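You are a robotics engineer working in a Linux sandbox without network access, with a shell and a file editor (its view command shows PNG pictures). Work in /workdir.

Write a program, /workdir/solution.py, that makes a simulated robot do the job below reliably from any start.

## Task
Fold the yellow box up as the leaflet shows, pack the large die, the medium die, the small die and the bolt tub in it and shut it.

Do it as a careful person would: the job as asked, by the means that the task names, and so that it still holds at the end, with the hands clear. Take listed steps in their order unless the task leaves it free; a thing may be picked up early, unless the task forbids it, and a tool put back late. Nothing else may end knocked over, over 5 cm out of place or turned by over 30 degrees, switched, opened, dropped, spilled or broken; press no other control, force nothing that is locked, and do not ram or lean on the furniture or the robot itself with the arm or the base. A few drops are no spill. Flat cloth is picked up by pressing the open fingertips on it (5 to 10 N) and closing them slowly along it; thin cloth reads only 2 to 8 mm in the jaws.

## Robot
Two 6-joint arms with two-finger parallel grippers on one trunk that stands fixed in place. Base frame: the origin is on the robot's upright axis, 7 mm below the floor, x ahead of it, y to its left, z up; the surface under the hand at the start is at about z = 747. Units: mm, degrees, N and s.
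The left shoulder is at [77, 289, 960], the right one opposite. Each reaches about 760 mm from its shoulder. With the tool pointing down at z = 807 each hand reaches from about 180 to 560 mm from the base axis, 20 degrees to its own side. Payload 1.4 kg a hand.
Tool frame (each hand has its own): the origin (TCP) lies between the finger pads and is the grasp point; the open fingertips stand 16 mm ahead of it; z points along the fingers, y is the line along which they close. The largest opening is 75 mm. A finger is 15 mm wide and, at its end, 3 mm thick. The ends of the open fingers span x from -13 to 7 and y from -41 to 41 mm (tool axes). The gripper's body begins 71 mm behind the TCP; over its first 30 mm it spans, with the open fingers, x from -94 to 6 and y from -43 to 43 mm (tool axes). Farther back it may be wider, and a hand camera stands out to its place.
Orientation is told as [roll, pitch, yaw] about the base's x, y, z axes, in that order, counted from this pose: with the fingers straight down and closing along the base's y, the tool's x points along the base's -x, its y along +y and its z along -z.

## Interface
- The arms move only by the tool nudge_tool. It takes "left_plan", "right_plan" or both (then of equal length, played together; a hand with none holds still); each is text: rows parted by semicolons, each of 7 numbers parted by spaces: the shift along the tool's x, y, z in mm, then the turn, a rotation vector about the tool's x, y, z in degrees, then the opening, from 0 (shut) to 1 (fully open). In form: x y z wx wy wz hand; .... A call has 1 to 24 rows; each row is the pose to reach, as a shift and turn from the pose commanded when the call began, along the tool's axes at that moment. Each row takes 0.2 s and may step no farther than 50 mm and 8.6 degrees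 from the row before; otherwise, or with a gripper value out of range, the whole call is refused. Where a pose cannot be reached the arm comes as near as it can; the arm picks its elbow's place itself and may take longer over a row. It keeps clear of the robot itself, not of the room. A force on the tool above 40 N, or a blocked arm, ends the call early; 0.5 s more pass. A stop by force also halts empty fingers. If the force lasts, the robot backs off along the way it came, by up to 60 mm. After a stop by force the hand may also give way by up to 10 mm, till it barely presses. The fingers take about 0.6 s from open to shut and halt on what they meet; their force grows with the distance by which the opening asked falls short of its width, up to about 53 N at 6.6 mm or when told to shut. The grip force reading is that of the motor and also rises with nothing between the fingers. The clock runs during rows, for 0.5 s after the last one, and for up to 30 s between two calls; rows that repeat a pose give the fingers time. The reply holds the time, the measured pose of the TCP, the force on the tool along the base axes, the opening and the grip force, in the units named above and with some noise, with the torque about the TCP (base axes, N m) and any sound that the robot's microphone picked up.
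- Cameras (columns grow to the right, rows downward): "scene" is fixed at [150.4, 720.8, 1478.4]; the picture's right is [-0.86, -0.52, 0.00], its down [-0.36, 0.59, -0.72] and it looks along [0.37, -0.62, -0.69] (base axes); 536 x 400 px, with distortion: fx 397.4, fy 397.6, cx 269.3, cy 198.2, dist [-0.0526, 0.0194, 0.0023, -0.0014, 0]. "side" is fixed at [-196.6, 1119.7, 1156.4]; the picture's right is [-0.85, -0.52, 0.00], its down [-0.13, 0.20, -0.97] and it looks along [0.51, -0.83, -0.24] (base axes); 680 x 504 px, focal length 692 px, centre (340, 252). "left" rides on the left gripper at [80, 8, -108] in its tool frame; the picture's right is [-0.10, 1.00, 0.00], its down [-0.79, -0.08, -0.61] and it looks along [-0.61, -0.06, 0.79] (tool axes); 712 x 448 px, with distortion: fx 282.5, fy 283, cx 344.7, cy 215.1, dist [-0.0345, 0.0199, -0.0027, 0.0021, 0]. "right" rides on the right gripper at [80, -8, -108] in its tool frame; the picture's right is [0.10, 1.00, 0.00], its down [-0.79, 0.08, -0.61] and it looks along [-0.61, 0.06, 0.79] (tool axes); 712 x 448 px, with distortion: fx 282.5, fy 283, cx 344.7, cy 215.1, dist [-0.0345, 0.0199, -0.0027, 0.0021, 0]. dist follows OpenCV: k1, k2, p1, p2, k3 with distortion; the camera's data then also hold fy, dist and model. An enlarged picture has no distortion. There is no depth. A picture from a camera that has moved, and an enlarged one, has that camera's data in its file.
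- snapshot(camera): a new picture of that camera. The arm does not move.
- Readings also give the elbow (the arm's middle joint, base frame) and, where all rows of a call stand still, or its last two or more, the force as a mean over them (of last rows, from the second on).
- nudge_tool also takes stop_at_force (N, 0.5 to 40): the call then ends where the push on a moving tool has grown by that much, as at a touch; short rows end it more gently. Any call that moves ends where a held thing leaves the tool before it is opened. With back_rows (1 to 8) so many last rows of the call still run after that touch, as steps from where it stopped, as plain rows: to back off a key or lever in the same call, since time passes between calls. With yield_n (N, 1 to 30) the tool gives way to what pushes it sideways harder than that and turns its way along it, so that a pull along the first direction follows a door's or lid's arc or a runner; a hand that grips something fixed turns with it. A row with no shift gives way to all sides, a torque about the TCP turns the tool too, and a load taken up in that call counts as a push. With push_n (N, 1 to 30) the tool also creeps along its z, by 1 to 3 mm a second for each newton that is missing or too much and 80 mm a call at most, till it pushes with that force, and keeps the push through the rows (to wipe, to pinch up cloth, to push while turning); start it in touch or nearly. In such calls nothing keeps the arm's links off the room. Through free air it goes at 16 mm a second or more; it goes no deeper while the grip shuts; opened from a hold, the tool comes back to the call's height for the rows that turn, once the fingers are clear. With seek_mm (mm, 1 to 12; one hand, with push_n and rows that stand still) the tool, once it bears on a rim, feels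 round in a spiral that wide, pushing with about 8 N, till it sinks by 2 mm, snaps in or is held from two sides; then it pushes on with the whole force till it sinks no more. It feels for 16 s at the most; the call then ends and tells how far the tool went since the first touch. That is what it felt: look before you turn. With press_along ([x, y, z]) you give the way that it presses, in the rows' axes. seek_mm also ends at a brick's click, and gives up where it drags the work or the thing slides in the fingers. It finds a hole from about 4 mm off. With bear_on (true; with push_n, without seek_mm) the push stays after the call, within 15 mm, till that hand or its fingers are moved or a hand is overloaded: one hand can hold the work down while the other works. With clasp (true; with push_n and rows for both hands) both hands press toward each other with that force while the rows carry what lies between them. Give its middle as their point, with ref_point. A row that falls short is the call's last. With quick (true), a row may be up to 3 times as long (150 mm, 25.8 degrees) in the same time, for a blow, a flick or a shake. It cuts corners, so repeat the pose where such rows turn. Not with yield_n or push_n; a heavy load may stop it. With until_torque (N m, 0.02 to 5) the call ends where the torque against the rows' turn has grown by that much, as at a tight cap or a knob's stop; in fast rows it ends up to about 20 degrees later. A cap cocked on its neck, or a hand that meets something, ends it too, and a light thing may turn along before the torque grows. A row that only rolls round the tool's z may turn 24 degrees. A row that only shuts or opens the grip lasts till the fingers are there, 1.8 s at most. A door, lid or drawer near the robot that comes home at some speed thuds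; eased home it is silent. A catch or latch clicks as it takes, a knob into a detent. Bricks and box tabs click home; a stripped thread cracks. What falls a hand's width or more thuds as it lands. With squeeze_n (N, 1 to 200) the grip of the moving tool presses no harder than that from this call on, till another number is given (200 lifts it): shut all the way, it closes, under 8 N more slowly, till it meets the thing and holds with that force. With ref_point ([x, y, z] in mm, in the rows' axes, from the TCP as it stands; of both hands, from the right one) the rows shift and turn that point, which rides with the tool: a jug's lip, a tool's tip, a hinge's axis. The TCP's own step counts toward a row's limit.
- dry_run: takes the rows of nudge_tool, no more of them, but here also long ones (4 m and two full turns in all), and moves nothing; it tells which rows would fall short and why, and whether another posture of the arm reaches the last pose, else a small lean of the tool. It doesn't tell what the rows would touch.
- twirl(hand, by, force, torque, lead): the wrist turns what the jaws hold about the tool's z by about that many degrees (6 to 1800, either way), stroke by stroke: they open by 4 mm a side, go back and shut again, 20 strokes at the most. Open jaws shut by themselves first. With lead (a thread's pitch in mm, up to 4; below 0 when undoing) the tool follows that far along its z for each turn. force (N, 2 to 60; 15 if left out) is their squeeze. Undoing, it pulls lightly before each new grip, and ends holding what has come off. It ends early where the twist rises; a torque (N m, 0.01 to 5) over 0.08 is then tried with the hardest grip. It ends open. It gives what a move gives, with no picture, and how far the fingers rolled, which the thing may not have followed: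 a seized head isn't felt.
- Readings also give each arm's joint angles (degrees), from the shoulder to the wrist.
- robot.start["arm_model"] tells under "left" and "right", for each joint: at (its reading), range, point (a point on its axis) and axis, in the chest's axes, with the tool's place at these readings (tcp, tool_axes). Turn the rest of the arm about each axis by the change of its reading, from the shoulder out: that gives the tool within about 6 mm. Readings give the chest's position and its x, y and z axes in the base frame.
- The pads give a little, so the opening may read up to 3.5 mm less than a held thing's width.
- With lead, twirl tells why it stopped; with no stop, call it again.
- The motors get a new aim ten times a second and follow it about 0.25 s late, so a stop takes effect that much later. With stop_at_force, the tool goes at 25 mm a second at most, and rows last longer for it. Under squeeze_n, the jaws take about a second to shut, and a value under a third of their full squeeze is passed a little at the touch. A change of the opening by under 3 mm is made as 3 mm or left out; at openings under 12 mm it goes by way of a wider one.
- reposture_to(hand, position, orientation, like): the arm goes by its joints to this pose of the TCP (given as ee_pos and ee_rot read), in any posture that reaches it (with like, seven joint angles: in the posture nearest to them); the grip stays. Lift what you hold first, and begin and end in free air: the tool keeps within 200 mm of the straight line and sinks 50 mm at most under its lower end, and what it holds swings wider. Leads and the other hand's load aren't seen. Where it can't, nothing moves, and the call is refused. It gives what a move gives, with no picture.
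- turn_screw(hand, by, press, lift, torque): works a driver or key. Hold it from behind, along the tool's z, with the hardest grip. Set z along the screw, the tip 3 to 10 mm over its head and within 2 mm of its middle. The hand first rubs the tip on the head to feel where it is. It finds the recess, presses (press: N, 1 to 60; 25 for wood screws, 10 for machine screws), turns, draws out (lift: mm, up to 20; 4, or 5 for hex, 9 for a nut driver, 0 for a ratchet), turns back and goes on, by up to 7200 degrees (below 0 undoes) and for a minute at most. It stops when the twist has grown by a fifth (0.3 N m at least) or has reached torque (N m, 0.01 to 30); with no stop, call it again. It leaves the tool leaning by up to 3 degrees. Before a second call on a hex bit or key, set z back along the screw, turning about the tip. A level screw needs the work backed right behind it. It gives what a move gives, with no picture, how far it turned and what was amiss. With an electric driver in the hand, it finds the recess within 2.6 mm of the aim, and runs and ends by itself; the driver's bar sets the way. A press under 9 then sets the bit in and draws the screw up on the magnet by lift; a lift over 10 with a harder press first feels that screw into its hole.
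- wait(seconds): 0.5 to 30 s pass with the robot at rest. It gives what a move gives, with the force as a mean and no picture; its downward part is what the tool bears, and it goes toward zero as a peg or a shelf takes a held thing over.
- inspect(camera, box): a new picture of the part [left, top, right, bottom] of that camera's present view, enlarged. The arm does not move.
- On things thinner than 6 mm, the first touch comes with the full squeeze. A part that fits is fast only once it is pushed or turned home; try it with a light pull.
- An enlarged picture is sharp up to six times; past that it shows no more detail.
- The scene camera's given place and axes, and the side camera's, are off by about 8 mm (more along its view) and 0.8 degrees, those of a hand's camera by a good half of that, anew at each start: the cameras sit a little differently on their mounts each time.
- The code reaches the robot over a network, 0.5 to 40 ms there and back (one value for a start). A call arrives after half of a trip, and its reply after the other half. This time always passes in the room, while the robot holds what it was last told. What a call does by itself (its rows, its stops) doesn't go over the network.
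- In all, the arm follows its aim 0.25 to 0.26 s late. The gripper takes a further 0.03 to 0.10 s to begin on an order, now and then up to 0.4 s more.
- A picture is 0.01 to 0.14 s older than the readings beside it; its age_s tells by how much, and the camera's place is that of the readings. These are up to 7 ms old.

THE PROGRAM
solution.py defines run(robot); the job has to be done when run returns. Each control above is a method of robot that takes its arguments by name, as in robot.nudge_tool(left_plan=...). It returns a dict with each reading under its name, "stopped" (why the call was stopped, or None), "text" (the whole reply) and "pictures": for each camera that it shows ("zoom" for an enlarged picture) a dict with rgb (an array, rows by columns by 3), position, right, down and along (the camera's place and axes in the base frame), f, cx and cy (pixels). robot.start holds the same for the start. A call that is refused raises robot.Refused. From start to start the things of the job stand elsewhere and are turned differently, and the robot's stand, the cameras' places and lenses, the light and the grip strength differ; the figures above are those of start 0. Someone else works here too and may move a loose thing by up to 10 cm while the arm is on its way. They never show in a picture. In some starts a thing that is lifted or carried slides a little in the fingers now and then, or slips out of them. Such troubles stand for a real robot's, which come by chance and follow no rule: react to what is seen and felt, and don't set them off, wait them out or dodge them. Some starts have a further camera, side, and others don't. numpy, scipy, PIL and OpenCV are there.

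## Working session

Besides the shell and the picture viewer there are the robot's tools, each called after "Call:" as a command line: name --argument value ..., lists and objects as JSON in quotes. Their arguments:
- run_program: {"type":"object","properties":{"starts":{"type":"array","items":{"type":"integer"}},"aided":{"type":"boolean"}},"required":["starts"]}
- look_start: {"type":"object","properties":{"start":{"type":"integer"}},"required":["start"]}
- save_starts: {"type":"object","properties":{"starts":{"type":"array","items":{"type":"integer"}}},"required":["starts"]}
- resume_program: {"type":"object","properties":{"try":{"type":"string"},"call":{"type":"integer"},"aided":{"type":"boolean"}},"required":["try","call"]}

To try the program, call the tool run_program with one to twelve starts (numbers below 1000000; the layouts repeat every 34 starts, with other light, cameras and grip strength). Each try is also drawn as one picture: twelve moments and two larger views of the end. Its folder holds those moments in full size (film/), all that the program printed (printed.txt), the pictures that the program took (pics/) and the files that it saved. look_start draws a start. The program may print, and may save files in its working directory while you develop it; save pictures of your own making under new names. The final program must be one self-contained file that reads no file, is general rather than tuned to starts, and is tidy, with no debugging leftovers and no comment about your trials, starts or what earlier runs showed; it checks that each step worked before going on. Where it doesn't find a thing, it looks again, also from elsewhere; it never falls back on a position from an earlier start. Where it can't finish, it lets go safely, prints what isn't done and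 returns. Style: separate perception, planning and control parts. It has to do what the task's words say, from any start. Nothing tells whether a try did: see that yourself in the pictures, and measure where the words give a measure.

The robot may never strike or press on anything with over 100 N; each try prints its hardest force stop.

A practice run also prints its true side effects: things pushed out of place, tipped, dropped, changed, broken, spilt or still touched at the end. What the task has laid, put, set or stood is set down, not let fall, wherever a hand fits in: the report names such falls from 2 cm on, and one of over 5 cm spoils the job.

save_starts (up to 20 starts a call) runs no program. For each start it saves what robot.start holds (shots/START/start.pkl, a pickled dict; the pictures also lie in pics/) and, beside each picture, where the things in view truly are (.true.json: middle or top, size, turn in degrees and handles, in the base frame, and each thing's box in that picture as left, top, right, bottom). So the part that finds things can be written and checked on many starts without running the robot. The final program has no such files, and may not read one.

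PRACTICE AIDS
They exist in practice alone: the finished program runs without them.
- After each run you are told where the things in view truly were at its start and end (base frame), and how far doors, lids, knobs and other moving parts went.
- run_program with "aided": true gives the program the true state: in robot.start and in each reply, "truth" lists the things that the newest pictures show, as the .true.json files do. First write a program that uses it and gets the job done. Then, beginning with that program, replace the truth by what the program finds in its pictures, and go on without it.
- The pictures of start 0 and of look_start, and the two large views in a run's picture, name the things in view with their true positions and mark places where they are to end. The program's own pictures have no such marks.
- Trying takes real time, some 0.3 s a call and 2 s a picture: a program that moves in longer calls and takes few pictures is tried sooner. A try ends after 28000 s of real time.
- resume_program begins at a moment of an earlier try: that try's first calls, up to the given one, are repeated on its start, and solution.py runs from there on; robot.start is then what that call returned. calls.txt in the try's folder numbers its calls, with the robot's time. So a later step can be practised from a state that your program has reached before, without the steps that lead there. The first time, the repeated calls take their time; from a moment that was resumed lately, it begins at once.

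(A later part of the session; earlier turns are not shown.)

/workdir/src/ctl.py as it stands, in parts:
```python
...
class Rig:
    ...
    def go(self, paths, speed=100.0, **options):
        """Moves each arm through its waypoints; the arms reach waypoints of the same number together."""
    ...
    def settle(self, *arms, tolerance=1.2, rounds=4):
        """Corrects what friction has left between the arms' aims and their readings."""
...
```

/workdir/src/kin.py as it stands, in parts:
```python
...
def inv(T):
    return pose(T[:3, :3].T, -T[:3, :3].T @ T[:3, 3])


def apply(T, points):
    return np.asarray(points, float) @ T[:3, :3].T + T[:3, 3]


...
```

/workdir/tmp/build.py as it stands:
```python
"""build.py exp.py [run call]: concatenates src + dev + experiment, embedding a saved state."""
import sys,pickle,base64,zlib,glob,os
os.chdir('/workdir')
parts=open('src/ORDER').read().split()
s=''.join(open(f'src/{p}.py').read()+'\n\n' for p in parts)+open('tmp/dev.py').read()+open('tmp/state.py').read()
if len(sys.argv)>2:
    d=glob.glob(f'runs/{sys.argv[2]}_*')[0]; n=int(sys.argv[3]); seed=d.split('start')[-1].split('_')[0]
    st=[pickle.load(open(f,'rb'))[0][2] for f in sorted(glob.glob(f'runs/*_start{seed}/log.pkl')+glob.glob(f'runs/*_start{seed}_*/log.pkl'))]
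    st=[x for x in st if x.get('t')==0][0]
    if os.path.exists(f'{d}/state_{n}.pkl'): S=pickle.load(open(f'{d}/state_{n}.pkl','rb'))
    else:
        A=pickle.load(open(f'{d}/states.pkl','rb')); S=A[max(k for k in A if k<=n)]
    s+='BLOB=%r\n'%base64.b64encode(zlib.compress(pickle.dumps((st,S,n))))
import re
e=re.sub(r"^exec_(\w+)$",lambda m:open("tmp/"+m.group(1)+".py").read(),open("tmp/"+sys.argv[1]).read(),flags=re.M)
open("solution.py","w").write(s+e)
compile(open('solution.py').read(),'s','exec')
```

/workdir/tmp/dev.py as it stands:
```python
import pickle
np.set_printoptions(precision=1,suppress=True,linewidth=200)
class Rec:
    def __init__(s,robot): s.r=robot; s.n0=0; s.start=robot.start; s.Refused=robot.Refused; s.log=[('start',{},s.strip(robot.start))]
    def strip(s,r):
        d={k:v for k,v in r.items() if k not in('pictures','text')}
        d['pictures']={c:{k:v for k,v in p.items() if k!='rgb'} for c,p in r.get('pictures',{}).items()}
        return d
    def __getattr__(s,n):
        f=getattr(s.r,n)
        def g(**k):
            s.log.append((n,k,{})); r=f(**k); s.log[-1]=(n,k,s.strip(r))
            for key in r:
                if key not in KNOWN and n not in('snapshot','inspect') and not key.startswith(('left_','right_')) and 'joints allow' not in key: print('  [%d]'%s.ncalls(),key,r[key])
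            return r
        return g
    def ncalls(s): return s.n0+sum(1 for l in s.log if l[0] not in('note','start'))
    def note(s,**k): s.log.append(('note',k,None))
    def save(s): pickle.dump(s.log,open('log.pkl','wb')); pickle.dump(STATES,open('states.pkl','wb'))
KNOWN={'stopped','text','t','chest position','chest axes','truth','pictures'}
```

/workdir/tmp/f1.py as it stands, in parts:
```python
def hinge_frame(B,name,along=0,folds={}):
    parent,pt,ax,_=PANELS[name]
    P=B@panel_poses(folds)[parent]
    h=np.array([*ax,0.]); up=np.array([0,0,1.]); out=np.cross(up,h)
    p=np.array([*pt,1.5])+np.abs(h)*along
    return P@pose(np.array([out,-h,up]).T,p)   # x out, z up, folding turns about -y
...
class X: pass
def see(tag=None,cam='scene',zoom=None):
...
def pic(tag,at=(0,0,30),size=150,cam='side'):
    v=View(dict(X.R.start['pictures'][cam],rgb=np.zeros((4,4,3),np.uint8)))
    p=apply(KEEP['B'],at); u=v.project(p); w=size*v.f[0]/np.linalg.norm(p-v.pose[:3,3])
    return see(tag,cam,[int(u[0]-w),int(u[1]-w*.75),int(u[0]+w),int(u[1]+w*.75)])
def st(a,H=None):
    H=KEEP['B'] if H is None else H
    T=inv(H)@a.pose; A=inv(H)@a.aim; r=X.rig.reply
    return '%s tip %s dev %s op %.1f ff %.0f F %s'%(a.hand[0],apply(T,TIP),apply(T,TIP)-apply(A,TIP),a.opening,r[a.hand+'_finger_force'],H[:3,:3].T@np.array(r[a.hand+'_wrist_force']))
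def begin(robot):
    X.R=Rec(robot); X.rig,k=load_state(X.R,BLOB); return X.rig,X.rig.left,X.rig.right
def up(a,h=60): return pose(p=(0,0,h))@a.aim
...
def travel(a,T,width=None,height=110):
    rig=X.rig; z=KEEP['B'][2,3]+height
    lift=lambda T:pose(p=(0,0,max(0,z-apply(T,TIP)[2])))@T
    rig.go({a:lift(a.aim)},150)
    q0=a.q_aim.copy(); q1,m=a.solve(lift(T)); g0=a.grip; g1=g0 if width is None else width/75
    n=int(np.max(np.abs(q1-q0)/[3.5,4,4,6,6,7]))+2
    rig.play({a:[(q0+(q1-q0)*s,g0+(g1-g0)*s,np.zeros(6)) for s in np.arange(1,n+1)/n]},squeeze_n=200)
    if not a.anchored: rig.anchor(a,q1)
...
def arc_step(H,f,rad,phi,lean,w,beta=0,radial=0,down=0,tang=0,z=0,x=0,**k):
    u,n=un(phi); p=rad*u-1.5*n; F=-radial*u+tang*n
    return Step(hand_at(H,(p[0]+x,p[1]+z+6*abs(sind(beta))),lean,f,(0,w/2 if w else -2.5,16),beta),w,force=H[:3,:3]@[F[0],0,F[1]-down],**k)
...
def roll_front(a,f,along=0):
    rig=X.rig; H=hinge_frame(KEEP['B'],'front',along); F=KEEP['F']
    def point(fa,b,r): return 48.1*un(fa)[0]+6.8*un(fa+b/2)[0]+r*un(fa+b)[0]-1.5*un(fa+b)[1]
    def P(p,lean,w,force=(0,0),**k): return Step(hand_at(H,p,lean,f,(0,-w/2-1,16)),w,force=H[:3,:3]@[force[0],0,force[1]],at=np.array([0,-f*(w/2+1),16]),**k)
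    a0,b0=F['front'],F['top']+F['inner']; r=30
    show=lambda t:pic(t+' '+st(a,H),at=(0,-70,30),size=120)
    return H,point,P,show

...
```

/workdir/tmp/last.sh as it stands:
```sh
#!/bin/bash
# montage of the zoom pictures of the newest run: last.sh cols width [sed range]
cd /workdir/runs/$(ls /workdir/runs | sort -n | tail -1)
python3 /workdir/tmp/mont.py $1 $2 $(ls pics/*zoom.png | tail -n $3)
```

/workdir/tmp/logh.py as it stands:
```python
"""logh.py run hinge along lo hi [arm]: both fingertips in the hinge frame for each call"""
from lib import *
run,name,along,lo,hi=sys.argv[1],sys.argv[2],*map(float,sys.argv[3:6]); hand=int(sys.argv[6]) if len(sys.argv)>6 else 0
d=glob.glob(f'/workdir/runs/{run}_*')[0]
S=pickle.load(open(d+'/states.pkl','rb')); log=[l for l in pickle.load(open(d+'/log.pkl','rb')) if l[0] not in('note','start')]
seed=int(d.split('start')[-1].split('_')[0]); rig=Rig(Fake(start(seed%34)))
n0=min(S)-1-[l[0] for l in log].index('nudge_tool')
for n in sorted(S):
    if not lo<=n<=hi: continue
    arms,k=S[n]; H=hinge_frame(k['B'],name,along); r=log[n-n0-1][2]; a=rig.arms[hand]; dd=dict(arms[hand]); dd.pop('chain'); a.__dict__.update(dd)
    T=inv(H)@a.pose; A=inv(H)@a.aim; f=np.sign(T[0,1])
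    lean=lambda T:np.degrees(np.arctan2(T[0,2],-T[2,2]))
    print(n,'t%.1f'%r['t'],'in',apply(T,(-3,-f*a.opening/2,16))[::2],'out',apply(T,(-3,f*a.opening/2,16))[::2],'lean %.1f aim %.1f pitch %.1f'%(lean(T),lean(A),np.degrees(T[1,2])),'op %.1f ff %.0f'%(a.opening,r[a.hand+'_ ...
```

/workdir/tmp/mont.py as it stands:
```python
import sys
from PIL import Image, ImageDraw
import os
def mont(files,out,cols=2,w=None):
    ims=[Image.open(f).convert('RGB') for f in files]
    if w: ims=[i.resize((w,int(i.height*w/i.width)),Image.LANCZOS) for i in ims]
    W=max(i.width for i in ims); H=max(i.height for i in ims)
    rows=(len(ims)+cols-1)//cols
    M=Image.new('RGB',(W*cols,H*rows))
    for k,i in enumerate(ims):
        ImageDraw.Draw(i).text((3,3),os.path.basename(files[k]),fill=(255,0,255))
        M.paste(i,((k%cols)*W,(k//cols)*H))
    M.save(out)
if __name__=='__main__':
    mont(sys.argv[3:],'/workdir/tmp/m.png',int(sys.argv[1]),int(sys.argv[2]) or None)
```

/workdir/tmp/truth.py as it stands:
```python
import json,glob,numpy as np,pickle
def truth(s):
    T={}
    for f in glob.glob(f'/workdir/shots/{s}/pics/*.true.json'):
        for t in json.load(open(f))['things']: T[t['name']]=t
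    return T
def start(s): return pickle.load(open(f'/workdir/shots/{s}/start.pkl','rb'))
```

Call:
resume_program --try "061_start10" --call 201 --aided true

```text
start 10: the program ran to its end; ended at 335 s after 12 calls; force stops 0; side effects: die box is still touched; picture: runs/062_start10/film.png
truly, at the start (base frame, mm): yellow box middle [433.0, 79.0, 733.0], turned 8.0 degrees; large die middle [606.0, -165.0, 748.0], turned -45.0 degrees; yellow box inside top [433.0, 81.0, 734.0], turned 8.0 degrees; medium die middle [403.0, -212.0, 746.0], turned 47.0 degrees; small die middle [490.0, -215.0, 745.0], turned 85.0 degrees; bolt tub middle [366.0, -135.0, 747.0], turned 47.0 degrees; yellow box left side middle [324.0, 64.0, 733.0], turned to 0.0 degrees (shut 90.0, open 0.0); yellow box left front ear middle [337.0, -32.0, 733.0], turned to -0.0 degrees (shut 90.0, open 0.0); yellow box left back ear middle [311.0, 159.0, 733.0], turned to 0.0 degrees (shut 90.0, open 0.0); yellow box front wall middle [446.0, -15.0, 733.0], turned to -0.0 degrees (shut 90.0, open 0.0); yellow box wall top middle [450.0, -43.0, 733.0], turned to -0.0 degrees (shut 90.0, open 0.0); yellow box back wall middle [420.0, 174.0, 733.0], turned to -0.0 degrees (shut 90.0, open 0.0); yellow box inner wall middle [454.0, -69.0, 733.0], turned to 0.0 degrees (shut 90.0, open 0.0); yellow box left lid wing middle [309.0, 253.0, 733.0], turned to 0.0 degrees (shut 90.0, open 0.0); yellow box lid middle [408.0, 264.0, 733.0], turned to -0.0 degrees (shut 90.0, open 0.0); yellow box right side middle [543.0, 94.0, 733.0], turned to 0.0 degrees (shut 90.0, open 0.0)
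truly, at the end (base frame, mm): yellow box middle [396.0, 107.0, 733.0], turned 12.0 degrees; large die middle [606.0, -165.0, 748.0], turned -45.0 degrees; yellow box inside top [396.0, 108.0, 734.0], turned 12.0 degrees; medium die middle [403.0, -212.0, 746.0], turned 47.0 degrees; small die middle [490.0, -215.0, 745.0], turned 85.0 degrees; bolt tub middle [366.0, -136.0, 747.0], turned 45.0 degrees; yellow box back wall middle [376.0, 200.0, 733.0], turned to 0.0 degrees (shut 90.0, open 0.0); yellow box right back ear middle [442.0, 193.0, 760.0], turned to 76.5 degrees (shut 90.0, open 0.0); yellow box wall top middle [423.0, -14.0, 733.0], turned to -0.3 degrees (shut 90.0, open 0.0); yellow box inner wall middle [429.0, -40.0, 733.0], turned to -0.2 degrees (shut 90.0, open 0.0); yellow box front wall middle [417.0, 13.0, 733.0], turned to 0.4 degrees (shut 90.0, open 0.0); yellow box left back ear middle [289.0, 180.0, 757.0], turned to 4.2 degrees (shut 90.0, open 0.0); yellow box right side middle [484.0, 126.0, 757.0], turned to 82.7 degrees (shut 90.0, open 0.0); yellow box left front ear middle [351.0, 21.0, 762.0], turned to 79.6 degrees (shut 90.0, open 0.0); yellow box right front ear middle [471.0, 50.0, 760.0], turned to 84.4 degrees (shut 90.0, open 0.0); yellow box left side middle [308.0, 87.0, 756.0], turned to 79.5 degrees (shut 90.0, open 0.0)
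truly, parts that move: yellow box left side turns from 90 (shut) to 0 (open) degrees: 0 at the start, 0 to 105.1 on the way, 79.5 at the end; yellow box left front ear turns from 90 (shut) to 0 (open) degrees: -0 at the start, -34.2 to 152.7 on the way, 79.6 at the end; yellow box left back ear turns from 90 (shut) to 0 (open) degrees: 0 at the start, -34.2 to 32.3 on the way, 4.2 at the end; yellow box front wall turns from 90 (shut) to 0 (open) degrees: -0 at the start, -0 to 2 on the way, 0.4 at the end; yellow box wall top turns from 90 (shut) to 0 (open) degrees: -0 at the start, -0.3 to -0 on the way, -0.3 at the end; yellow box back wall turns from 90 (shut) to 0 (open) degrees: -0 at the start, -8 to -0 on the way, 0 at the end; yellow box inner wall turns from 90 (shut) to 0 (open) degrees: 0 at the start, -0.2 to 0.1 on the way, -0.2 at the end; yellow box left lid wing turns from 90 (shut) to 0 (open) degrees: 0 at the start, 0 to 0.1 on the way, 0.1 at the end
start #202 box 388 102 yaw 12.0 tilt 0 nfe=80 nbe=4 ns=80 fs=83 fbe=76 ffe=84
  lifted r tip [-52.3 -12.3  42.5] dev [ -8.3 -12.3 -19.8] op 75.1 ff 0 F [ 3.9 -7.5  0. ] #211 box 388 102 yaw 12.0 tilt 0 nfe=80 nbe=4 ns=80 fs=83 fbe=76 ffe=84
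  done #213 box 388 102 yaw 12.0 tilt 0 nfe=80 nbe=4 ns=80 fs=83 fbe=76 ffe=84
```

```bash
cd /workdir && tmp/last.sh 3 400 6
```

```text
ls: cannot access 'pics/*zoom.png': No such file or directory
Traceback (most recent call last):
  File "/workdir/tmp/mont.py", line 15, in <module>
    mont(sys.argv[3:],'/workdir/tmp/m.png',int(sys.argv[1]),int(sys.argv[2]) or None)
    ~~~~^^^^^^^^^^^^^^^^^^^^^^^^^^^^^^^^^^^^^^^^^^^^^^^^^^^^^^^^^^^^^^^^^^^^^^^^^^^^^
  File "/workdir/tmp/mont.py", line 7, in mont
    W=max(i.width for i in ims); H=max(i.height for i in ims)
ValueError: max() iterable argument is empty
```

View /workdir/tmp/m.png

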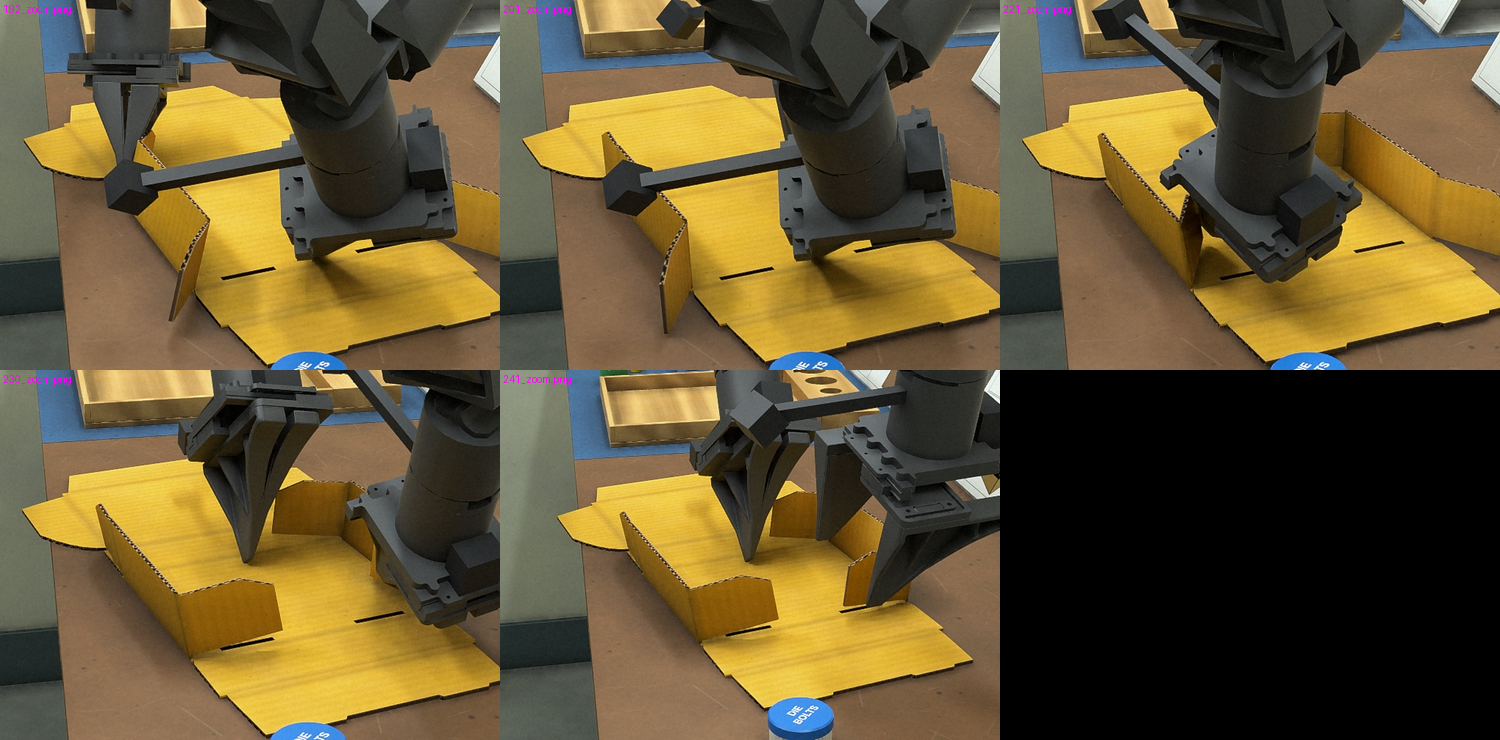

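```bash
cd /workdir && cat > tmp/e16.py <<'EOF'
exec_f1
def run(robot):
    rig,L_,a=begin(robot)
    try:
        B,F=see('start'); f=-1; L=53.1; H=hinge_frame(B,'top',0)
        for lean,w in ((-15,75),(-8,40)):
            P=lambda rad,phi,**k:arc_step(H,f,rad,phi,lean,w,0,**k)
            show=lambda t:pic(t+' out %s F %s'%(apply(inv(H)@a.pose,(0,f*a.opening/2,16)),H[:3,:3].T@np.array(rig.reply['right_wrist_force'])),at=(0,-172,3),size=22,cam='scene')
            rig.go({a:[P(L+8,0,z=40),P(L+8,0,z=9)]},100); rig.settle(a,tolerance=2)
            rig.go({a:[P(L+8,0,z=-1.5),P(L+8,0,down=6,z=-1.5)]},25); show('down')
            rig.go({a:[P(L,0,radial=16,down=6,z=-1.5)]},25); show('push')
            rig.go({a:[P(L,0,radial=16,down=0),P(L,6,radial=16)]},25); show('lift')
            rig.go({a:[P(L+8,0,z=9)]},50)
            if KEEP['F']['top']>2: break
    finally: X.R.save()
EOF
python3 tmp/build.py e16.py 062 212; cd tmp; python3 logh.py 062 top 0 203 212 1
```

```text
203 t319.1 in [-20.2 114.1] out [52.2 94.2] lean -15.3 aim -15.0 pitch -0.6 op 75.1 ff 0 [-1.9  0.8 -2.5]
204 t320.2 in [-12.1 111.7] out [60.4 92. ] lean -15.2 aim -15.0 pitch -0.9 op 75.1 ff 0 [-1.7  7.4 -0.9]
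205 t322.0 in [-12.5  26. ] out [59.9  6. ] lean -15.4 aim -15.0 pitch -0.3 op 75.1 ff 0 [-0.4 -0.8  2.4]
206 t322.9 in [-12.1  25.9] out [60.4  6.1] lean -15.3 aim -15.0 pitch -0.3 op 75.1 ff 0 [ 0.9 -6.2  0.4]
207 t323.9 in [-10.2  25.8] out [62.3  6.3] lean -15.1 aim -15.0 pitch -0.2 op 75.1 ff 0 [ 1.3 -6.4  0.4]
208 t324.8 in [-13.   27.8] out [59.6  8.6] lean -14.9 aim -15.0 pitch 0.1 op 75.1 ff 0 [ 2.1 -7.1  1.1]
209 t328.0 in [-28.9  13.1] out [44.2 -4. ] lean -13.2 aim -15.0 pitch 0.0 op 75.1 ff 0 [14.8 -5.2 13.4]
210 t331.6 in [-88.6  52.1] out [-16.   32.8] lean -14.9 aim -15.0 pitch -1.7 op 75.1 ff 0 [ 3.9 -7.5  0. ]
212 t334.6 in [-23.8  85.6] out [48.8 66.5] lean -14.7 aim -15.0 pitch -1.1 op 75.1 ff 0 [-0.2  0.1 -2.9]
```

Call:
resume_program --try "062_start10" --call 212 --aided true

```text
start 10: the program ran to its end; ended at 351 s after 17 calls; force stops 0; side effects: die box is still touched; picture: runs/063_start10/film.png
truly, at the start (base frame, mm): yellow box middle [433.0, 79.0, 733.0], turned 8.0 degrees; large die middle [606.0, -165.0, 748.0], turned -45.0 degrees; yellow box inside top [433.0, 81.0, 734.0], turned 8.0 degrees; medium die middle [403.0, -212.0, 746.0], turned 47.0 degrees; small die middle [490.0, -215.0, 745.0], turned 85.0 degrees; bolt tub middle [366.0, -135.0, 747.0], turned 47.0 degrees; yellow box left side middle [324.0, 64.0, 733.0], turned to 0.0 degrees (shut 90.0, open 0.0); yellow box left front ear middle [337.0, -32.0, 733.0], turned to -0.0 degrees (shut 90.0, open 0.0); yellow box left back ear middle [311.0, 159.0, 733.0], turned to 0.0 degrees (shut 90.0, open 0.0); yellow box front wall middle [446.0, -15.0, 733.0], turned to -0.0 degrees (shut 90.0, open 0.0); yellow box wall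 top middle [450.0, -43.0, 733.0], turned to -0.0 degrees (shut 90.0, open 0.0); yellow box back wall middle [420.0, 174.0, 733.0], turned to -0.0 degrees (shut 90.0, open 0.0); yellow box inner wall middle [454.0, -69.0, 733.0], turned to 0.0 degrees (shut 90.0, open 0.0); yellow box left lid wing middle [309.0, 253.0, 733.0], turned to 0.0 degrees (shut 90.0, open 0.0); yellow box lid middle [408.0, 264.0, 733.0], turned to -0.0 degrees (shut 90.0, open 0.0); yellow box right side middle [543.0, 94.0, 733.0], turned to 0.0 degrees (shut 90.0, open 0.0)
truly, at the end (base frame, mm): yellow box middle [396.0, 107.0, 733.0], turned 12.0 degrees; large die middle [606.0, -165.0, 748.0], turned -45.0 degrees; yellow box inside top [396.0, 108.0, 734.0], turned 12.0 degrees; medium die middle [403.0, -212.0, 746.0], turned 47.0 degrees; small die middle [490.0, -215.0, 745.0], turned 85.0 degrees; bolt tub middle [366.0, -136.0, 747.0], turned 45.0 degrees; yellow box inner wall middle [428.0, -40.0, 735.0], turned to 0.5 degrees (shut 90.0, open 0.0); yellow box back wall middle [376.0, 200.0, 733.0], turned to 0.0 degrees (shut 90.0, open 0.0); yellow box wall top middle [423.0, -14.0, 734.0], turned to 0.9 degrees (shut 90.0, open 0.0); yellow box right back ear middle [442.0, 193.0, 760.0], turned to 76.5 degrees (shut 90.0, open 0.0); yellow box front wall middle [417.0, 13.0, 733.0], turned to 0.9 degrees (shut 90.0, open 0.0); yellow box left back ear middle [289.0, 181.0, 757.0], turned to 4.2 degrees (shut 90.0, open 0.0); yellow box right side middle [484.0, 126.0, 757.0], turned to 82.7 degrees (shut 90.0, open 0.0); yellow box left front ear middle [351.0, 22.0, 762.0], turned to 79.6 degrees (shut 90.0, open 0.0); yellow box right front ear middle [471.0,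 50.0, 760.0], turned to 84.4 degrees (shut 90.0, open 0.0); yellow box left side middle [307.0, 87.0, 756.0], turned to 79.5 degrees (shut 90.0, open 0.0)
truly, parts that move: yellow box left side turns from 90 (shut) to 0 (open) degrees: 0 at the start, 0 to 79.5 on the way, 79.5 at the end; yellow box left front ear turns from 90 (shut) to 0 (open) degrees: -0 at the start, -0 to 79.6 on the way, 79.6 at the end; yellow box left back ear turns from 90 (shut) to 0 (open) degrees: 0 at the start, 0 to 4.2 on the way, 4.2 at the end; yellow box front wall turns from 90 (shut) to 0 (open) degrees: -0 at the start, -0 to 1.4 on the way, 0.9 at the end; yellow box wall top turns from 90 (shut) to 0 (open) degrees: -0 at the start, -0.3 to 0.9 on the way, 0.9 at the end; yellow box back wall turns from 90 (shut) to 0 (open) degrees: -0 at the start, -0 to -0 on the way, 0 at the end; yellow box inner wall turns from 90 (shut) to 0 (open) degrees: 0 at the start, -0.2 to 0.5 on the way, 0.5 at the end; yellow box left lid wing turns from 90 (shut) to 0 (open) degrees: 0 at the start, 0 to 0 on the way, 0 at the end
start #213 box 388 102 yaw 12.0 tilt 0 nfe=80 nbe=4 ns=80 fs=83 fbe=76 ffe=84
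down out [61.2 -1.1 -4. ] F [-1.9 -0.1  8.2] #216 box 388 102 yaw 12.0 tilt 0 nfe=80 nbe=4 ns=80 fs=83 fbe=76 ffe=84
push out [45.  -2.7 -2.8] F [14.7 -6.4  7.7] #218 box 388 102 yaw 12.0 tilt 0 nfe=80 nbe=4 ns=80 fs=83 fbe=76 ffe=84
lift out [44.9 -1.3  0.4] F [12.7 -0.8 -3.1] #220 box 388 102 yaw 12.0 tilt 0 nfe=80 nbe=4 ns=80 fs=83 fbe=76 ffe=84
down out [62.3 -0.6 -4.5] F [ 0.5 -1.4  9.3] #224 box 388 102 yaw 12.0 tilt 0 nfe=80 nbe=4 ns=80 fs=83 fbe=76 ffe=84
push out [45.1 -2.1 -3. ] F [14.4 -5.7  5.9] #226 box 388 102 yaw 12.0 tilt 0 nfe=80 nbe=4 ns=80 fs=83 fbe=76 ffe=84
lift out [45.1 -0.6  0.5] F [12.8 -0.5 -2.7] #228 box 388 102 yaw 12.0 tilt 0 nfe=80 nbe=4 ns=80 fs=83 fbe=76 ffe=84
```

```bash
cd /workdir && tmp/last.sh 3 400 6
```

```text
(no output)
```

View /workdir/tmp/m.png

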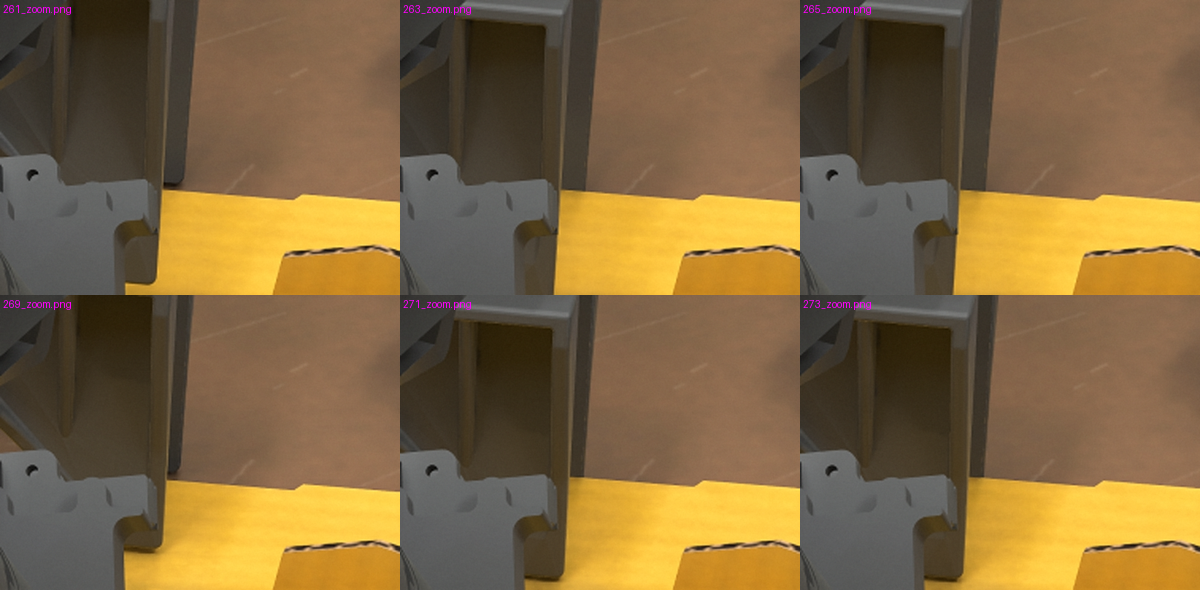

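```bash
cd /workdir && cat >> tmp/f1.py <<'EOF'

def lift_edge(a,name,L,along,f,goal=75,lean=-15,beta=0,w=75,push=15):
    rig=X.rig; H=hinge_frame(KEEP['B'],name,along)
    P=lambda rad,phi,**k:arc_step(H,f,rad,phi,lean,w,beta,**k)
    travel(a,P(L+8,0).T,w)
    rig.go({a:P(L+8,0,z=9)},100); rig.settle(a,tolerance=2,rounds=2)
    rig.go({a:[P(L+8,0,z=-1.5),P(L+8,0,down=7,z=-1.5)]},25)
    rig.go({a:[P(L-1,0,radial=3,down=7,z=-1.5),P(L-1,0,radial=3,down=7,z=-1.5),P(L,0,radial=push,down=7,z=-1.5)]},20)
    path=[P(L,0,radial=push),P(L,8,radial=push,speed=25)]+[P(L,p,radial=push*max(.3,1-p/70),tang=p*3/L) for p in np.linspace(16,goal,6)]
    rig.go({a:path},50); see('  lifted '+st(a,H))
    rig.go({a:[P(L,goal*.7),P(L,goal*.4),P(L,goal*.4,x=6),P(L,goal*.4,x=6,z=40)]},60); see('  done')
EOF
cat > tmp/e16.py <<'EOF'
exec_f1
def run(robot):
    rig,L,a=begin(robot)
    try:
        B,F=see('start'); f=-1
        lift_edge(a,'top',53.1,0,-1,goal=100)
        F=KEEP['F']; a0,b0=F['front'],F['top']+F['inner']
        if b0<15: return
        H,point,P,show=roll_front(a,f,-8); r=35; ln=-40
        p=point(a0,b0,r+4)
        rig.go({a:[up(a,30),P(p+[25,60],ln,0),P(p+[22,0],ln,0)]},80); rig.settle(a,tolerance=2); show('ready')
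        rig.go({a:[P(p,ln,0),P(point(25,45,r),ln,0,(-2,1)),P(point(48,50,r),ln,30,(-2,0))]},50); show('48/50')
        rig.go({a:[P(point(70,55,r),-30,65,(-2,-1))]},50); show('70/55')
        rig.go({a:[P(point(80,80,r),-15,65,(-2,-4))]},40); show('80/80')
        rig.go({a:[P(point(84,105,r),0,60,(-1,-9))]},40); show('84/105')
        rig.go({a:[P(point(86,130,r),3,50,(0,-12))]},40); show('86/130')
    finally: X.R.save()
EOF
python3 tmp/build.py e16.py 061 201
```

```text
(no output)
```

Call:
resume_program --try "061_start10" --call 201 --aided true

```text
start 10: the program ran to its end; ended at 335 s after 12 calls; force stops 0; side effects: die box is still touched; picture: runs/064_start10/film.png
truly, at the start (base frame, mm): yellow box middle [433.0, 79.0, 733.0], turned 8.0 degrees; large die middle [606.0, -165.0, 748.0], turned -45.0 degrees; yellow box inside top [433.0, 81.0, 734.0], turned 8.0 degrees; medium die middle [403.0, -212.0, 746.0], turned 47.0 degrees; small die middle [490.0, -215.0, 745.0], turned 85.0 degrees; bolt tub middle [366.0, -135.0, 747.0], turned 47.0 degrees; yellow box left side middle [324.0, 64.0, 733.0], turned to 0.0 degrees (shut 90.0, open 0.0); yellow box left front ear middle [337.0, -32.0, 733.0], turned to -0.0 degrees (shut 90.0, open 0.0); yellow box left back ear middle [311.0, 159.0, 733.0], turned to 0.0 degrees (shut 90.0, open 0.0); yellow box front wall middle [446.0, -15.0, 733.0], turned to -0.0 degrees (shut 90.0, open 0.0); yellow box wall top middle [450.0, -43.0, 733.0], turned to -0.0 degrees (shut 90.0, open 0.0); yellow box back wall middle [420.0, 174.0, 733.0], turned to -0.0 degrees (shut 90.0, open 0.0); yellow box inner wall middle [454.0, -69.0, 733.0], turned to 0.0 degrees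 (shut 90.0, open 0.0); yellow box left lid wing middle [309.0, 253.0, 733.0], turned to 0.0 degrees (shut 90.0, open 0.0); yellow box lid middle [408.0, 264.0, 733.0], turned to -0.0 degrees (shut 90.0, open 0.0); yellow box right side middle [543.0, 94.0, 733.0], turned to 0.0 degrees (shut 90.0, open 0.0)
truly, at the end (base frame, mm): yellow box middle [396.0, 107.0, 733.0], turned 12.0 degrees; large die middle [606.0, -165.0, 748.0], turned -45.0 degrees; yellow box inside top [396.0, 108.0, 734.0], turned 12.0 degrees; medium die middle [403.0, -212.0, 746.0], turned 47.0 degrees; small die middle [490.0, -215.0, 745.0], turned 85.0 degrees; bolt tub middle [366.0, -136.0, 747.0], turned 45.0 degrees; yellow box back wall middle [376.0, 200.0, 733.0], turned to 0.0 degrees (shut 90.0, open 0.0); yellow box right back ear middle [442.0, 193.0, 760.0], turned to 76.5 degrees (shut 90.0, open 0.0); yellow box wall top middle [423.0, -14.0, 733.0], turned to -0.3 degrees (shut 90.0, open 0.0); yellow box inner wall middle [429.0, -40.0, 733.0], turned to -0.0 degrees (shut 90.0, open 0.0); yellow box front wall middle [417.0, 13.0, 733.0], turned to 0.1 degrees (shut 90.0, open 0.0); yellow box left back ear middle [289.0, 180.0, 757.0], turned to 4.2 degrees (shut 90.0, open 0.0); yellow box right side middle [484.0, 126.0, 757.0], turned to 82.7 degrees (shut 90.0, open 0.0); yellow box left front ear middle [351.0, 21.0, 762.0], turned to 79.6 degrees (shut 90.0, open 0.0); yellow box right front ear middle [471.0, 50.0, 760.0], turned to 84.4 degrees (shut 90.0, open 0.0); yellow box left side middle [308.0, 87.0, 756.0], turned to 79.5 degrees (shut 90.0, open 0.0)
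truly, parts that move: yellow box left side turns from 90 (shut) to 0 (open) degrees: 0 at the start, 0 to 79.5 on the way, 79.5 at the end; yellow box left front ear turns from 90 (shut) to 0 (open) degrees: -0 at the start, -0 to 79.6 on the way, 79.6 at the end; yellow box left back ear turns from 90 (shut) to 0 (open) degrees: 0 at the start, 0 to 4.2 on the way, 4.2 at the end; yellow box front wall turns from 90 (shut) to 0 (open) degrees: -0 at the start, -0 to 0.1 on the way, 0.1 at the end; yellow box wall top turns from 90 (shut) to 0 (open) degrees: -0 at the start, -0.3 to -0 on the way, -0.3 at the end; yellow box back wall turns from 90 (shut) to 0 (open) degrees: -0 at the start, -0 to -0 on the way, 0 at the end; yellow box inner wall turns from 90 (shut) to 0 (open) degrees: 0 at the start, 0 to 0.1 on the way, -0 at the end; yellow box left lid wing turns from 90 (shut) to 0 (open) degrees: 0 at the start, 0 to 0 on the way, 0 at the end
start #202 box 388 102 yaw 12.0 tilt 0 nfe=80 nbe=4 ns=80 fs=83 fbe=76 ffe=84
  lifted r tip [-57.5  -9.6  47.3] dev [-13.6  -9.6 -15. ] op 75.1 ff 0 F [ 4.  -8.1  0.7] #211 box 388 102 yaw 12.0 tilt 0 nfe=80 nbe=4 ns=80 fs=83 fbe=76 ffe=84
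  done #213 box 388 102 yaw 12.0 tilt 0 nfe=80 nbe=4 ns=80 fs=83 fbe=76 ffe=84
```

```bash
cd /workdir/tmp; python3 logh.py 064 top 0 205 212 1; python3 - <<'EOF'
from lib import *
for run,idx in (('064',(7,8,9)),('063',(3,5,7))):
    d=glob.glob(f'/workdir/runs/{run}_*')[0]
    log=[l for l in pickle.load(open(d+'/log.pkl','rb')) if l[0] not in('note',)]
    for i in idx:
        p=log[i][1].get('right_plan')
        if p: print(run,i); print(np.array([[float(v) for v in r.split()[:6]] for r in p.split(';')])[:11].T)
EOF
```

```text
205 t322.0 in [-12.5  25.7] out [59.9  5.6] lean -15.5 aim -15.0 pitch -0.0 op 75.1 ff 0 [-0.7  0.6  2.3]
206 t322.9 in [-11.4  24.9] out [61.1  5.1] lean -15.3 aim -15.0 pitch -0.4 op 75.1 ff 0 [ 0.7 -6.6  1.1]
207 t323.9 in [-11.3  25.9] out [61.2  6.4] lean -15.1 aim -15.0 pitch -0.1 op 75.1 ff 0 [ 1.4 -7.3  1. ]
208 t325.6 in [-9.7 14.2] out [62.7 -4.4] lean -14.3 aim -15.0 pitch 0.1 op 74.7 ff 0 [-2.3  1.9 10.5]
209 t328.0 in [-26.9  15.3] out [46.1 -2.7] lean -13.8 aim -15.0 pitch 0.2 op 75.1 ff 0 [ 9.9 -0.4  7.3]
210 t331.8 in [-93.7  57.3] out [-21.4  37.1] lean -15.7 aim -15.0 pitch -1.5 op 75.1 ff 0 [ 4.  -8.1  0.7]
212 t334.8 in [-24.6  86. ] out [47.9 66.5] lean -15.0 aim -15.0 pitch -1.1 op 75.1 ff 0 [-1.2 -0.3 -2.7]
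064 7
[[ -4.3   0.4   3.1  11.5  19.7  19.7]
 [ -1.1  -4.   -6.  -14.1 -22.2 -22.2]
 [  8.   13.3  17.4  26.8  35.8  35.8]
 [ -0.4  -0.2  -0.1   1.4   2.7   2.7]
 [ -1.6  -0.9  -0.5   0.9   2.3   2.3]
 [ -0.1   0.1   0.2   0.5   0.6   0.6]]
064 8
[[ -6.6  -4.2  -1.7  -1.8  -2.5  -2.8  -2.6  -1.9  -1.9]
 [ 17.7  25.   32.1  32.1  46.5  61.   75.4  89.7  89.7]
 [ -2.9  -2.5  -2.2  -2.2  -3.2  -4.6  -6.4  -8.5  -8.5]
 [ -1.1  -1.7  -2.4  -2.4  -4.8  -7.3  -9.8 -12.3 -12.3]
 [ -1.   -0.4   0.1   0.1  -0.3  -0.7  -0.9  -1.1  -1.1]
 [ -1.1  -1.1  -1.2  -1.3  -2.1  -2.8  -3.7  -4.5  -4.5]]
064 9
[[ -7.7 -17.5 -19.7 -17.1 -15.7 -15.3 -14.9 -16.1 -17.3 -14.   -9.3]
 [ 13.5  27.7  30.7  29.4  16.9  12.8   8.8  11.   13.1  15.9  16.6]
 [-16.2 -32.5 -38.3 -38.5 -44.6 -50.1 -55.7 -61.3 -67.1 -59.7 -49.3]
 [ -1.5  -3.2  -3.   -2.4   0.6   2.2   3.8   4.7   5.5   5.9   6.5]
 [ -1.2  -3.2  -3.6  -3.1  -2.7  -2.6  -2.4  -2.5  -2.6  -1.5  -0.1]
 [ -0.5  -1.3  -1.5  -1.1   0.3   0.8   1.4   1.7   1.9   2.4   2.9]]
063 3
[[ -0.6  -0.2   0.6   7.9  15.1  15.1]
 [ -1.   -2.1  -3.4 -10.4 -17.3 -17.3]
 [  3.4   6.7   9.9  17.8  25.4  25.4]
 [ -0.1  -0.1  -0.    1.1   2.3   2.3]
 [ -0.2  -0.2  -0.1   1.2   2.4   2.4]
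 [ -0.1  -0.1  -0.    0.2   0.4   0.4]]
063 5
[[ -6.7  -8.7  -7.3  -5.   -5.1]
 [ 30.4  54.9  76.4  97.9  97.9]
 [ -1.3  -2.4  -3.   -4.3  -4.3]
 [ -3.3  -6.5  -9.6 -12.6 -12.6]
 [ -1.1  -1.5  -1.4  -1.1  -1.1]
 [  0.1  -0.6  -1.4  -2.3  -2.3]]
063 7
[[ -5.6 -13.7 -15.9 -14.7 -15.1]
 [ 12.3  25.5  29.8  28.5  28.6]
 [-14.2 -28.4 -36.6 -36.6 -36.6]
 [ -1.2  -2.7  -2.7  -2.3  -2.3]
 [ -0.9  -2.5  -3.2  -3.   -3.1]
 [ -0.4  -1.2  -1.6  -1.5  -1.5]]
```

```bash
cd /workdir; cat tmp/e12.py; tail -n 12 runs/05[12]*/printed.txt runs/047*/printed.txt | cut -c1-200
```

```text
exec_f1
def run(robot):
    rig,L,a=begin(robot)
    try:
        B,F=see('start')
        H=hinge_frame(KEEP['B'],'top'); f=-1; LL=53.1; w=40
        travel(a,hand_at(H,(40,20),-10,f),w)
        for lean,push,press in ((-8,15,15),(-8,25,20),(-15,15,15),(-15,25,20),(-30,15,15),(-30,25,20),(-45,20,15)):
            P=lambda x,z,fx=0,fz=0,**k:Step(hand_at(H,(x,z),lean,f,(0,w/2,16)),w,force=H[:3,:3]@[-fx,0,-fz],**k)
            try:
                rig.go({a:[P(LL+8,25),P(LL+7,6)]},80); rig.settle(a,tolerance=2)
                rig.go({a:[P(LL+7,-3),P(LL+7,-3,0,6),P(LL,-3,push,6),P(LL,-3,push,press),P(LL,-3,push,press)]},25)
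                tip=lambda:'%s F %s'%(apply(inv(H)@a.pose,(0,f*w/2,16)),H[:3,:3].T@np.array(rig.reply['right_wrist_force']))
                def ang(): B,F=see(); return '%.1f'%(F['top']+F['inner']*.87+F['front']*1.9)
                print(lean,push,press,tip(),end=' | ')
                rig.go({a:[P(LL,-3,push,4),P(LL-1,7,push,0)]},60); print(tip(),ang(),end=' ')
                for _ in range(2): X.R.wait(seconds=1); print(ang(),end=' ')
                print()
                rig.go({a:[P(LL+2,7),P(LL+10,10)]},60)
            except Unreachable as e: print(e); rig.go({a:up(a,30)}); rig.anchor(a)
    finally: X.R.save()
==> runs/051_start10/printed.txt <==
start #258 box 331 98 yaw 5.6 tilt 0 inner=14 top=28 front=36 nfe=66 nbe=68 ns=66 fs=65 fbe=65 ffe=64
58/108 r tip [18.7 -0.3 44.1] dev [-1.8 -0.3  5.1] op 70.3 ff 1 F [ 3.9 -4.4  7.8] #263 box 331 98 yaw 5.6 tilt 0 inner=29 top=55 front=70 nfe=94 nbe=68 ns=68 fs=68 fbe=65 ffe=94
90/95 r tip [-22.9   0.3  40.4] dev [-4.5  0.3  1.8] op 47.7 ff 0 F [ 8.3 -4.6  8. ] #265 box 331 98 yaw 5.6 tilt 0 inner=28 top=53 front=96 nfe=133 nbe=68 ns=80 fs=80 fbe=65 ffe=134
135 r tip [-24.8   0.3  46.6] dev [-11.5   0.3  22.2] op 38.9 ff 16 F [ 9.6 -4.  16.8] #267 box 331 98 yaw 5.6 tilt 0 inner=34 top=50 front=96 nfe=133 nbe=68 ns=80 fs=80 fbe=65 ffe=134

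==> runs/052_start10/printed.txt <==
start #83 box 391 102 yaw 9.2 tilt 0 ns=71
  pin cost -0.9 tilt 40 r tip [-10.8 -62.6  -8.4] dev [-10.8  -2.6 -12.4] op 0.0 ff 43 F [-3.9 -4.2 26.2]
  at edge l tip [ 5.3 -4.6  3.1] dev [-6.  -4.6 -0.5] op 73.6 ff 3 F [13.5 -1.7 13. ]
  folded l tip [-5.3 -1.7 40.5] dev [27.2 -1.7 27.1] op 1.9 ff 56 F [ 4.9  0.5 14.9] #101 box 387 102 yaw 11.8 tilt 0 ns=71 fs=87
  done #104 box 387 102 yaw 11.8 tilt 0 ns=71 fs=44
  folded l tip [-24.2   2.1  18.9] dev [8.4 2.1 5.4] op 0.0 ff 39 F [ 9.1 -0.9 17.6] #109 box 387 102 yaw 11.8 tilt 0 nfe=-21 nbe=-21 ns=145 fs=44
  done #112 box 387 102 yaw 11.8 tilt 0 nfe=-8 nbe=-8 ns=77 fs=44
end #115 box 387 102 yaw 11.8 tilt 0 nfe=-8 nbe=-8 ns=77 fs=44

==> runs/047_start10/printed.txt <==
start #234 box 331 98 yaw 5.9 tilt 0 nfe=65 nbe=68 ns=69 fs=69 fbe=65 ffe=64
-8 15 15 [46.8  0.2 -3.4] F [13.  -2.  15.6] | [45.9  2.6  7.2] F [12.5  2.6 -2.9] 7.3 7.3 7.3 
-8 25 20 [43.5 -1.3 -4. ] F [20.2 -0.8 19.2] | [40.3  2.2 13.6] F [19.   1.  -0.3] 19.2 26.3 26.5 
-15 15 15 [47.2 -3.6 -3.2] F [12.3 -2.9 15.3] | [45.8 -1.4  6.4] F [13.1 -0.4 -3. ] 6.8 7.1 7.1 
-15 25 20 [43.7 -1.4 -3.4] F [19.3 -2.7 19.6] | [41.8  1.9  9.9] F [20.9  0.7 -1.6] 11.6 11.7 11.7 
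-30 15 15 [46.6 -1.8 -2.6] F [13.6 -0.8 16.9] | [45.4  0.4  8.3] F [12.3 -0.2 -2.5] 9.7 9.8 9.8 
-30 25 20 [43.9  1.  -2.8] F [19.3 -1.4 23.2] | [42.   3.7  7.6] F [18.8 -0.  -2.4] 8.2 8.3 8.3 
-45 20 15 [18.7 -6.5  0.7] F [ 5.8  0.6 11.2] | [ 2.6 -6.  31.9] F [ 0.9  0.1 -3.3] -0.0 -0.0 -0.0 
```

```bash
cd /workdir && sed -i 's/def lift_edge(a,name,L,along,f,goal=75,lean=-15,beta=0,w=75,push=15)/def lift_edge(a,name,L,along,f,goal=75,lean=-6,beta=0,w=72,push=12)/; s/P(L-1,0,radial=3,down=7,z=-1.5),P(L,0,radial=push,down=7,z=-1.5)\]/P(L,0,radial=push,down=7,z=-1.5),P(L,0,radial=push,down=15,z=-1.5)]/' tmp/f1.py; python3 tmp/build.py e16.py 061 201
```

```text
(no output)
```

Call:
resume_program --try "061_start10" --call 201 --aided true

```text
start 10: the program ran to its end; ended at 348 s after 22 calls; force stops 0; side effects: die box is still touched; die box inner is still touched; picture: runs/065_start10/film.png
truly, at the start (base frame, mm): yellow box middle [433.0, 79.0, 733.0], turned 8.0 degrees; large die middle [606.0, -165.0, 748.0], turned -45.0 degrees; yellow box inside top [433.0, 81.0, 734.0], turned 8.0 degrees; medium die middle [403.0, -212.0, 746.0], turned 47.0 degrees; small die middle [490.0, -215.0, 745.0], turned 85.0 degrees; bolt tub middle [366.0, -135.0, 747.0], turned 47.0 degrees; yellow box left side middle [324.0, 64.0, 733.0], turned to 0.0 degrees (shut 90.0, open 0.0); yellow box left front ear middle [337.0, -32.0, 733.0], turned to -0.0 degrees (shut 90.0, open 0.0); yellow box left back ear middle [311.0, 159.0, 733.0], turned to 0.0 degrees (shut 90.0, open 0.0); yellow box front wall middle [446.0, -15.0, 733.0], turned to -0.0 degrees (shut 90.0, open 0.0); yellow box wall top middle [450.0, -43.0, 733.0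], turned to -0.0 degrees (shut 90.0, open 0.0); yellow box back wall middle [420.0, 174.0, 733.0], turned to -0.0 degrees (shut 90.0, open 0.0); yellow box inner wall middle [454.0, -69.0, 733.0], turned to 0.0 degrees (shut 90.0, open 0.0); yellow box left lid wing middle [309.0, 253.0, 733.0], turned to 0.0 degrees (shut 90.0, open 0.0); yellow box lid middle [408.0, 264.0, 733.0], turned to -0.0 degrees (shut 90.0, open 0.0); yellow box right side middle [543.0, 94.0, 733.0], turned to 0.0 degrees (shut 90.0, open 0.0)
truly, at the end (base frame, mm): yellow box middle [396.0, 106.0, 733.0], turned 12.0 degrees; large die middle [606.0, -165.0, 748.0], turned -45.0 degrees; yellow box inside top [396.0, 108.0, 734.0], turned 12.0 degrees; medium die middle [403.0, -212.0, 746.0], turned 47.0 degrees; small die middle [490.0, -215.0, 745.0], turned 85.0 degrees; bolt tub middle [366.0, -136.0, 747.0], turned 45.0 degrees; yellow box front wall middle [412.0, 36.0, 757.0], turned to 88.5 degrees (shut 90.0, open 0.0); yellow box inner wall middle [408.0, 53.0, 759.0], turned to 55.8 degrees (shut 90.0, open 0.0); yellow box wall top middle [411.0, 39.0, 780.0], turned to 96.6 degrees (shut 90.0, open 0.0); yellow box back wall middle [376.0, 200.0, 733.0], turned to 0.0 degrees (shut 90.0, open 0.0); yellow box left front ear middle [355.0, 27.0, 757.0], turned to 89.5 degrees (shut 90.0, open 0.0); yellow box right back ear middle [439.0, 192.0, 757.0], turned to 76.5 degrees (shut 90.0, open 0.0); yellow box right front ear middle [467.0, 52.0, 757.0], turned to 89.5 degrees (shut 90.0, open 0.0); yellow box left back ear middle [294.0, 181.0, 757.0], turned to 4.2 degrees (shut 90.0, open 0.0); yellow box left side middle [312.0, 88.0, 757.0], turned to 90.4 degrees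 (shut 90.0, open 0.0); yellow box right side middle [481.0, 125.0, 757.0], turned to 90.0 degrees (shut 90.0, open 0.0)
truly, parts that move: yellow box left side turns from 90 (shut) to 0 (open) degrees: 0 at the start, 0 to 90.4 on the way, 90.4 at the end; yellow box left front ear turns from 90 (shut) to 0 (open) degrees: -0 at the start, -0 to 95.4 on the way, 89.5 at the end; yellow box left back ear turns from 90 (shut) to 0 (open) degrees: 0 at the start, 0 to 4.2 on the way, 4.2 at the end; yellow box front wall turns from 90 (shut) to 0 (open) degrees: -0 at the start, -0 to 88.5 on the way, 88.5 at the end; yellow box wall top turns from 90 (shut) to 0 (open) degrees: -0 at the start, -0.1 to 96.6 on the way, 96.6 at the end; yellow box back wall turns from 90 (shut) to 0 (open) degrees: -0 at the start, -0 to -0 on the way, 0 at the end; yellow box inner wall turns from 90 (shut) to 0 (open) degrees: 0 at the start, -1.3 to 55.8 on the way, 55.8 at the end; yellow box left lid wing turns from 90 (shut) to 0 (open) degrees: 0 at the start, 0 to 0 on the way, 0 at the end
start #202 box 388 102 yaw 12.0 tilt 0 nfe=80 nbe=4 ns=80 fs=83 fbe=76 ffe=84
  lifted r tip [-54.2 -16.1  44.4] dev [-10.6 -16.1 -11.9] op 72.2 ff 0 F [ 3.8 -9.3  0.3] #209 box 388 102 yaw 12.0 tilt 0 top=22 front=2 nfe=80 nbe=4 ns=80 fs=83 fbe=76 ffe=84
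  done #211 box 388 102 yaw 12.0 tilt 0 top=22 front=2 nfe=80 nbe=4 ns=80 fs=83 fbe=76 ffe=84
ready r tip [113.7  -1.3  15. ] dev [-0.2 -1.3 -1.3] op 0.0 ff 43 F [0.4 1.5 2.2] #213 box 388 102 yaw 12.0 tilt 0 top=22 front=2 nfe=80 nbe=4 ns=80 fs=83 fbe=76 ffe=84
48/50 r tip [47.7 -0.5 60.9] dev [ 4.6 -0.5 -5.9] op 30.3 ff 0 F [ 3.  -0.3 -1.8] #215 box 388 102 yaw 12.0 tilt 0 inner=11 top=58 front=31 nfe=80 nbe=4 ns=80 fs=83 fbe=76 ffe=84
70/55 r tip [26.1 -2.7 60.7] dev [ 0.3 -2.7 -4. ] op 65.1 ff 0 F [ 3.9 -6.5  1.7] #217 box 388 102 yaw 12.0 tilt 0 inner=9 top=57 front=62 nfe=82 nbe=4 ns=79 fs=83 fbe=76 ffe=84
80/80 r tip [ 0.4 -2.1 56.4] dev [-4.5 -2.  -1.6] op 65.1 ff 0 F [ 5.2 -6.3  3.6] #219 box 388 102 yaw 12.0 tilt 0 inner=10 top=64 front=82 nfe=95 nbe=4 ns=80 fs=83 fbe=76 ffe=90
84/105 r tip [-3.9 -0.9 40.9] dev [-0.2 -0.9 -7.6] op 59.2 ff 0 F [ 5.5 -6.7  7.9] #221 box 388 101 yaw 12.0 tilt 0 inner=19 top=90 front=82 nfe=92 nbe=4 ns=90 fs=90 fbe=76 ffe=89
86/130 r tip [-1.9 -8.2  3.3] dev [  4.   -8.2 -30. ] op 50.3 ff 0 F [ 3.2 -5.   4.6] #223 box 388 101 yaw 12.0 tilt 0 inner=56 top=97 front=88 nfe=90 nbe=4 ns=90 fs=90 fbe=76 ffe=90
```

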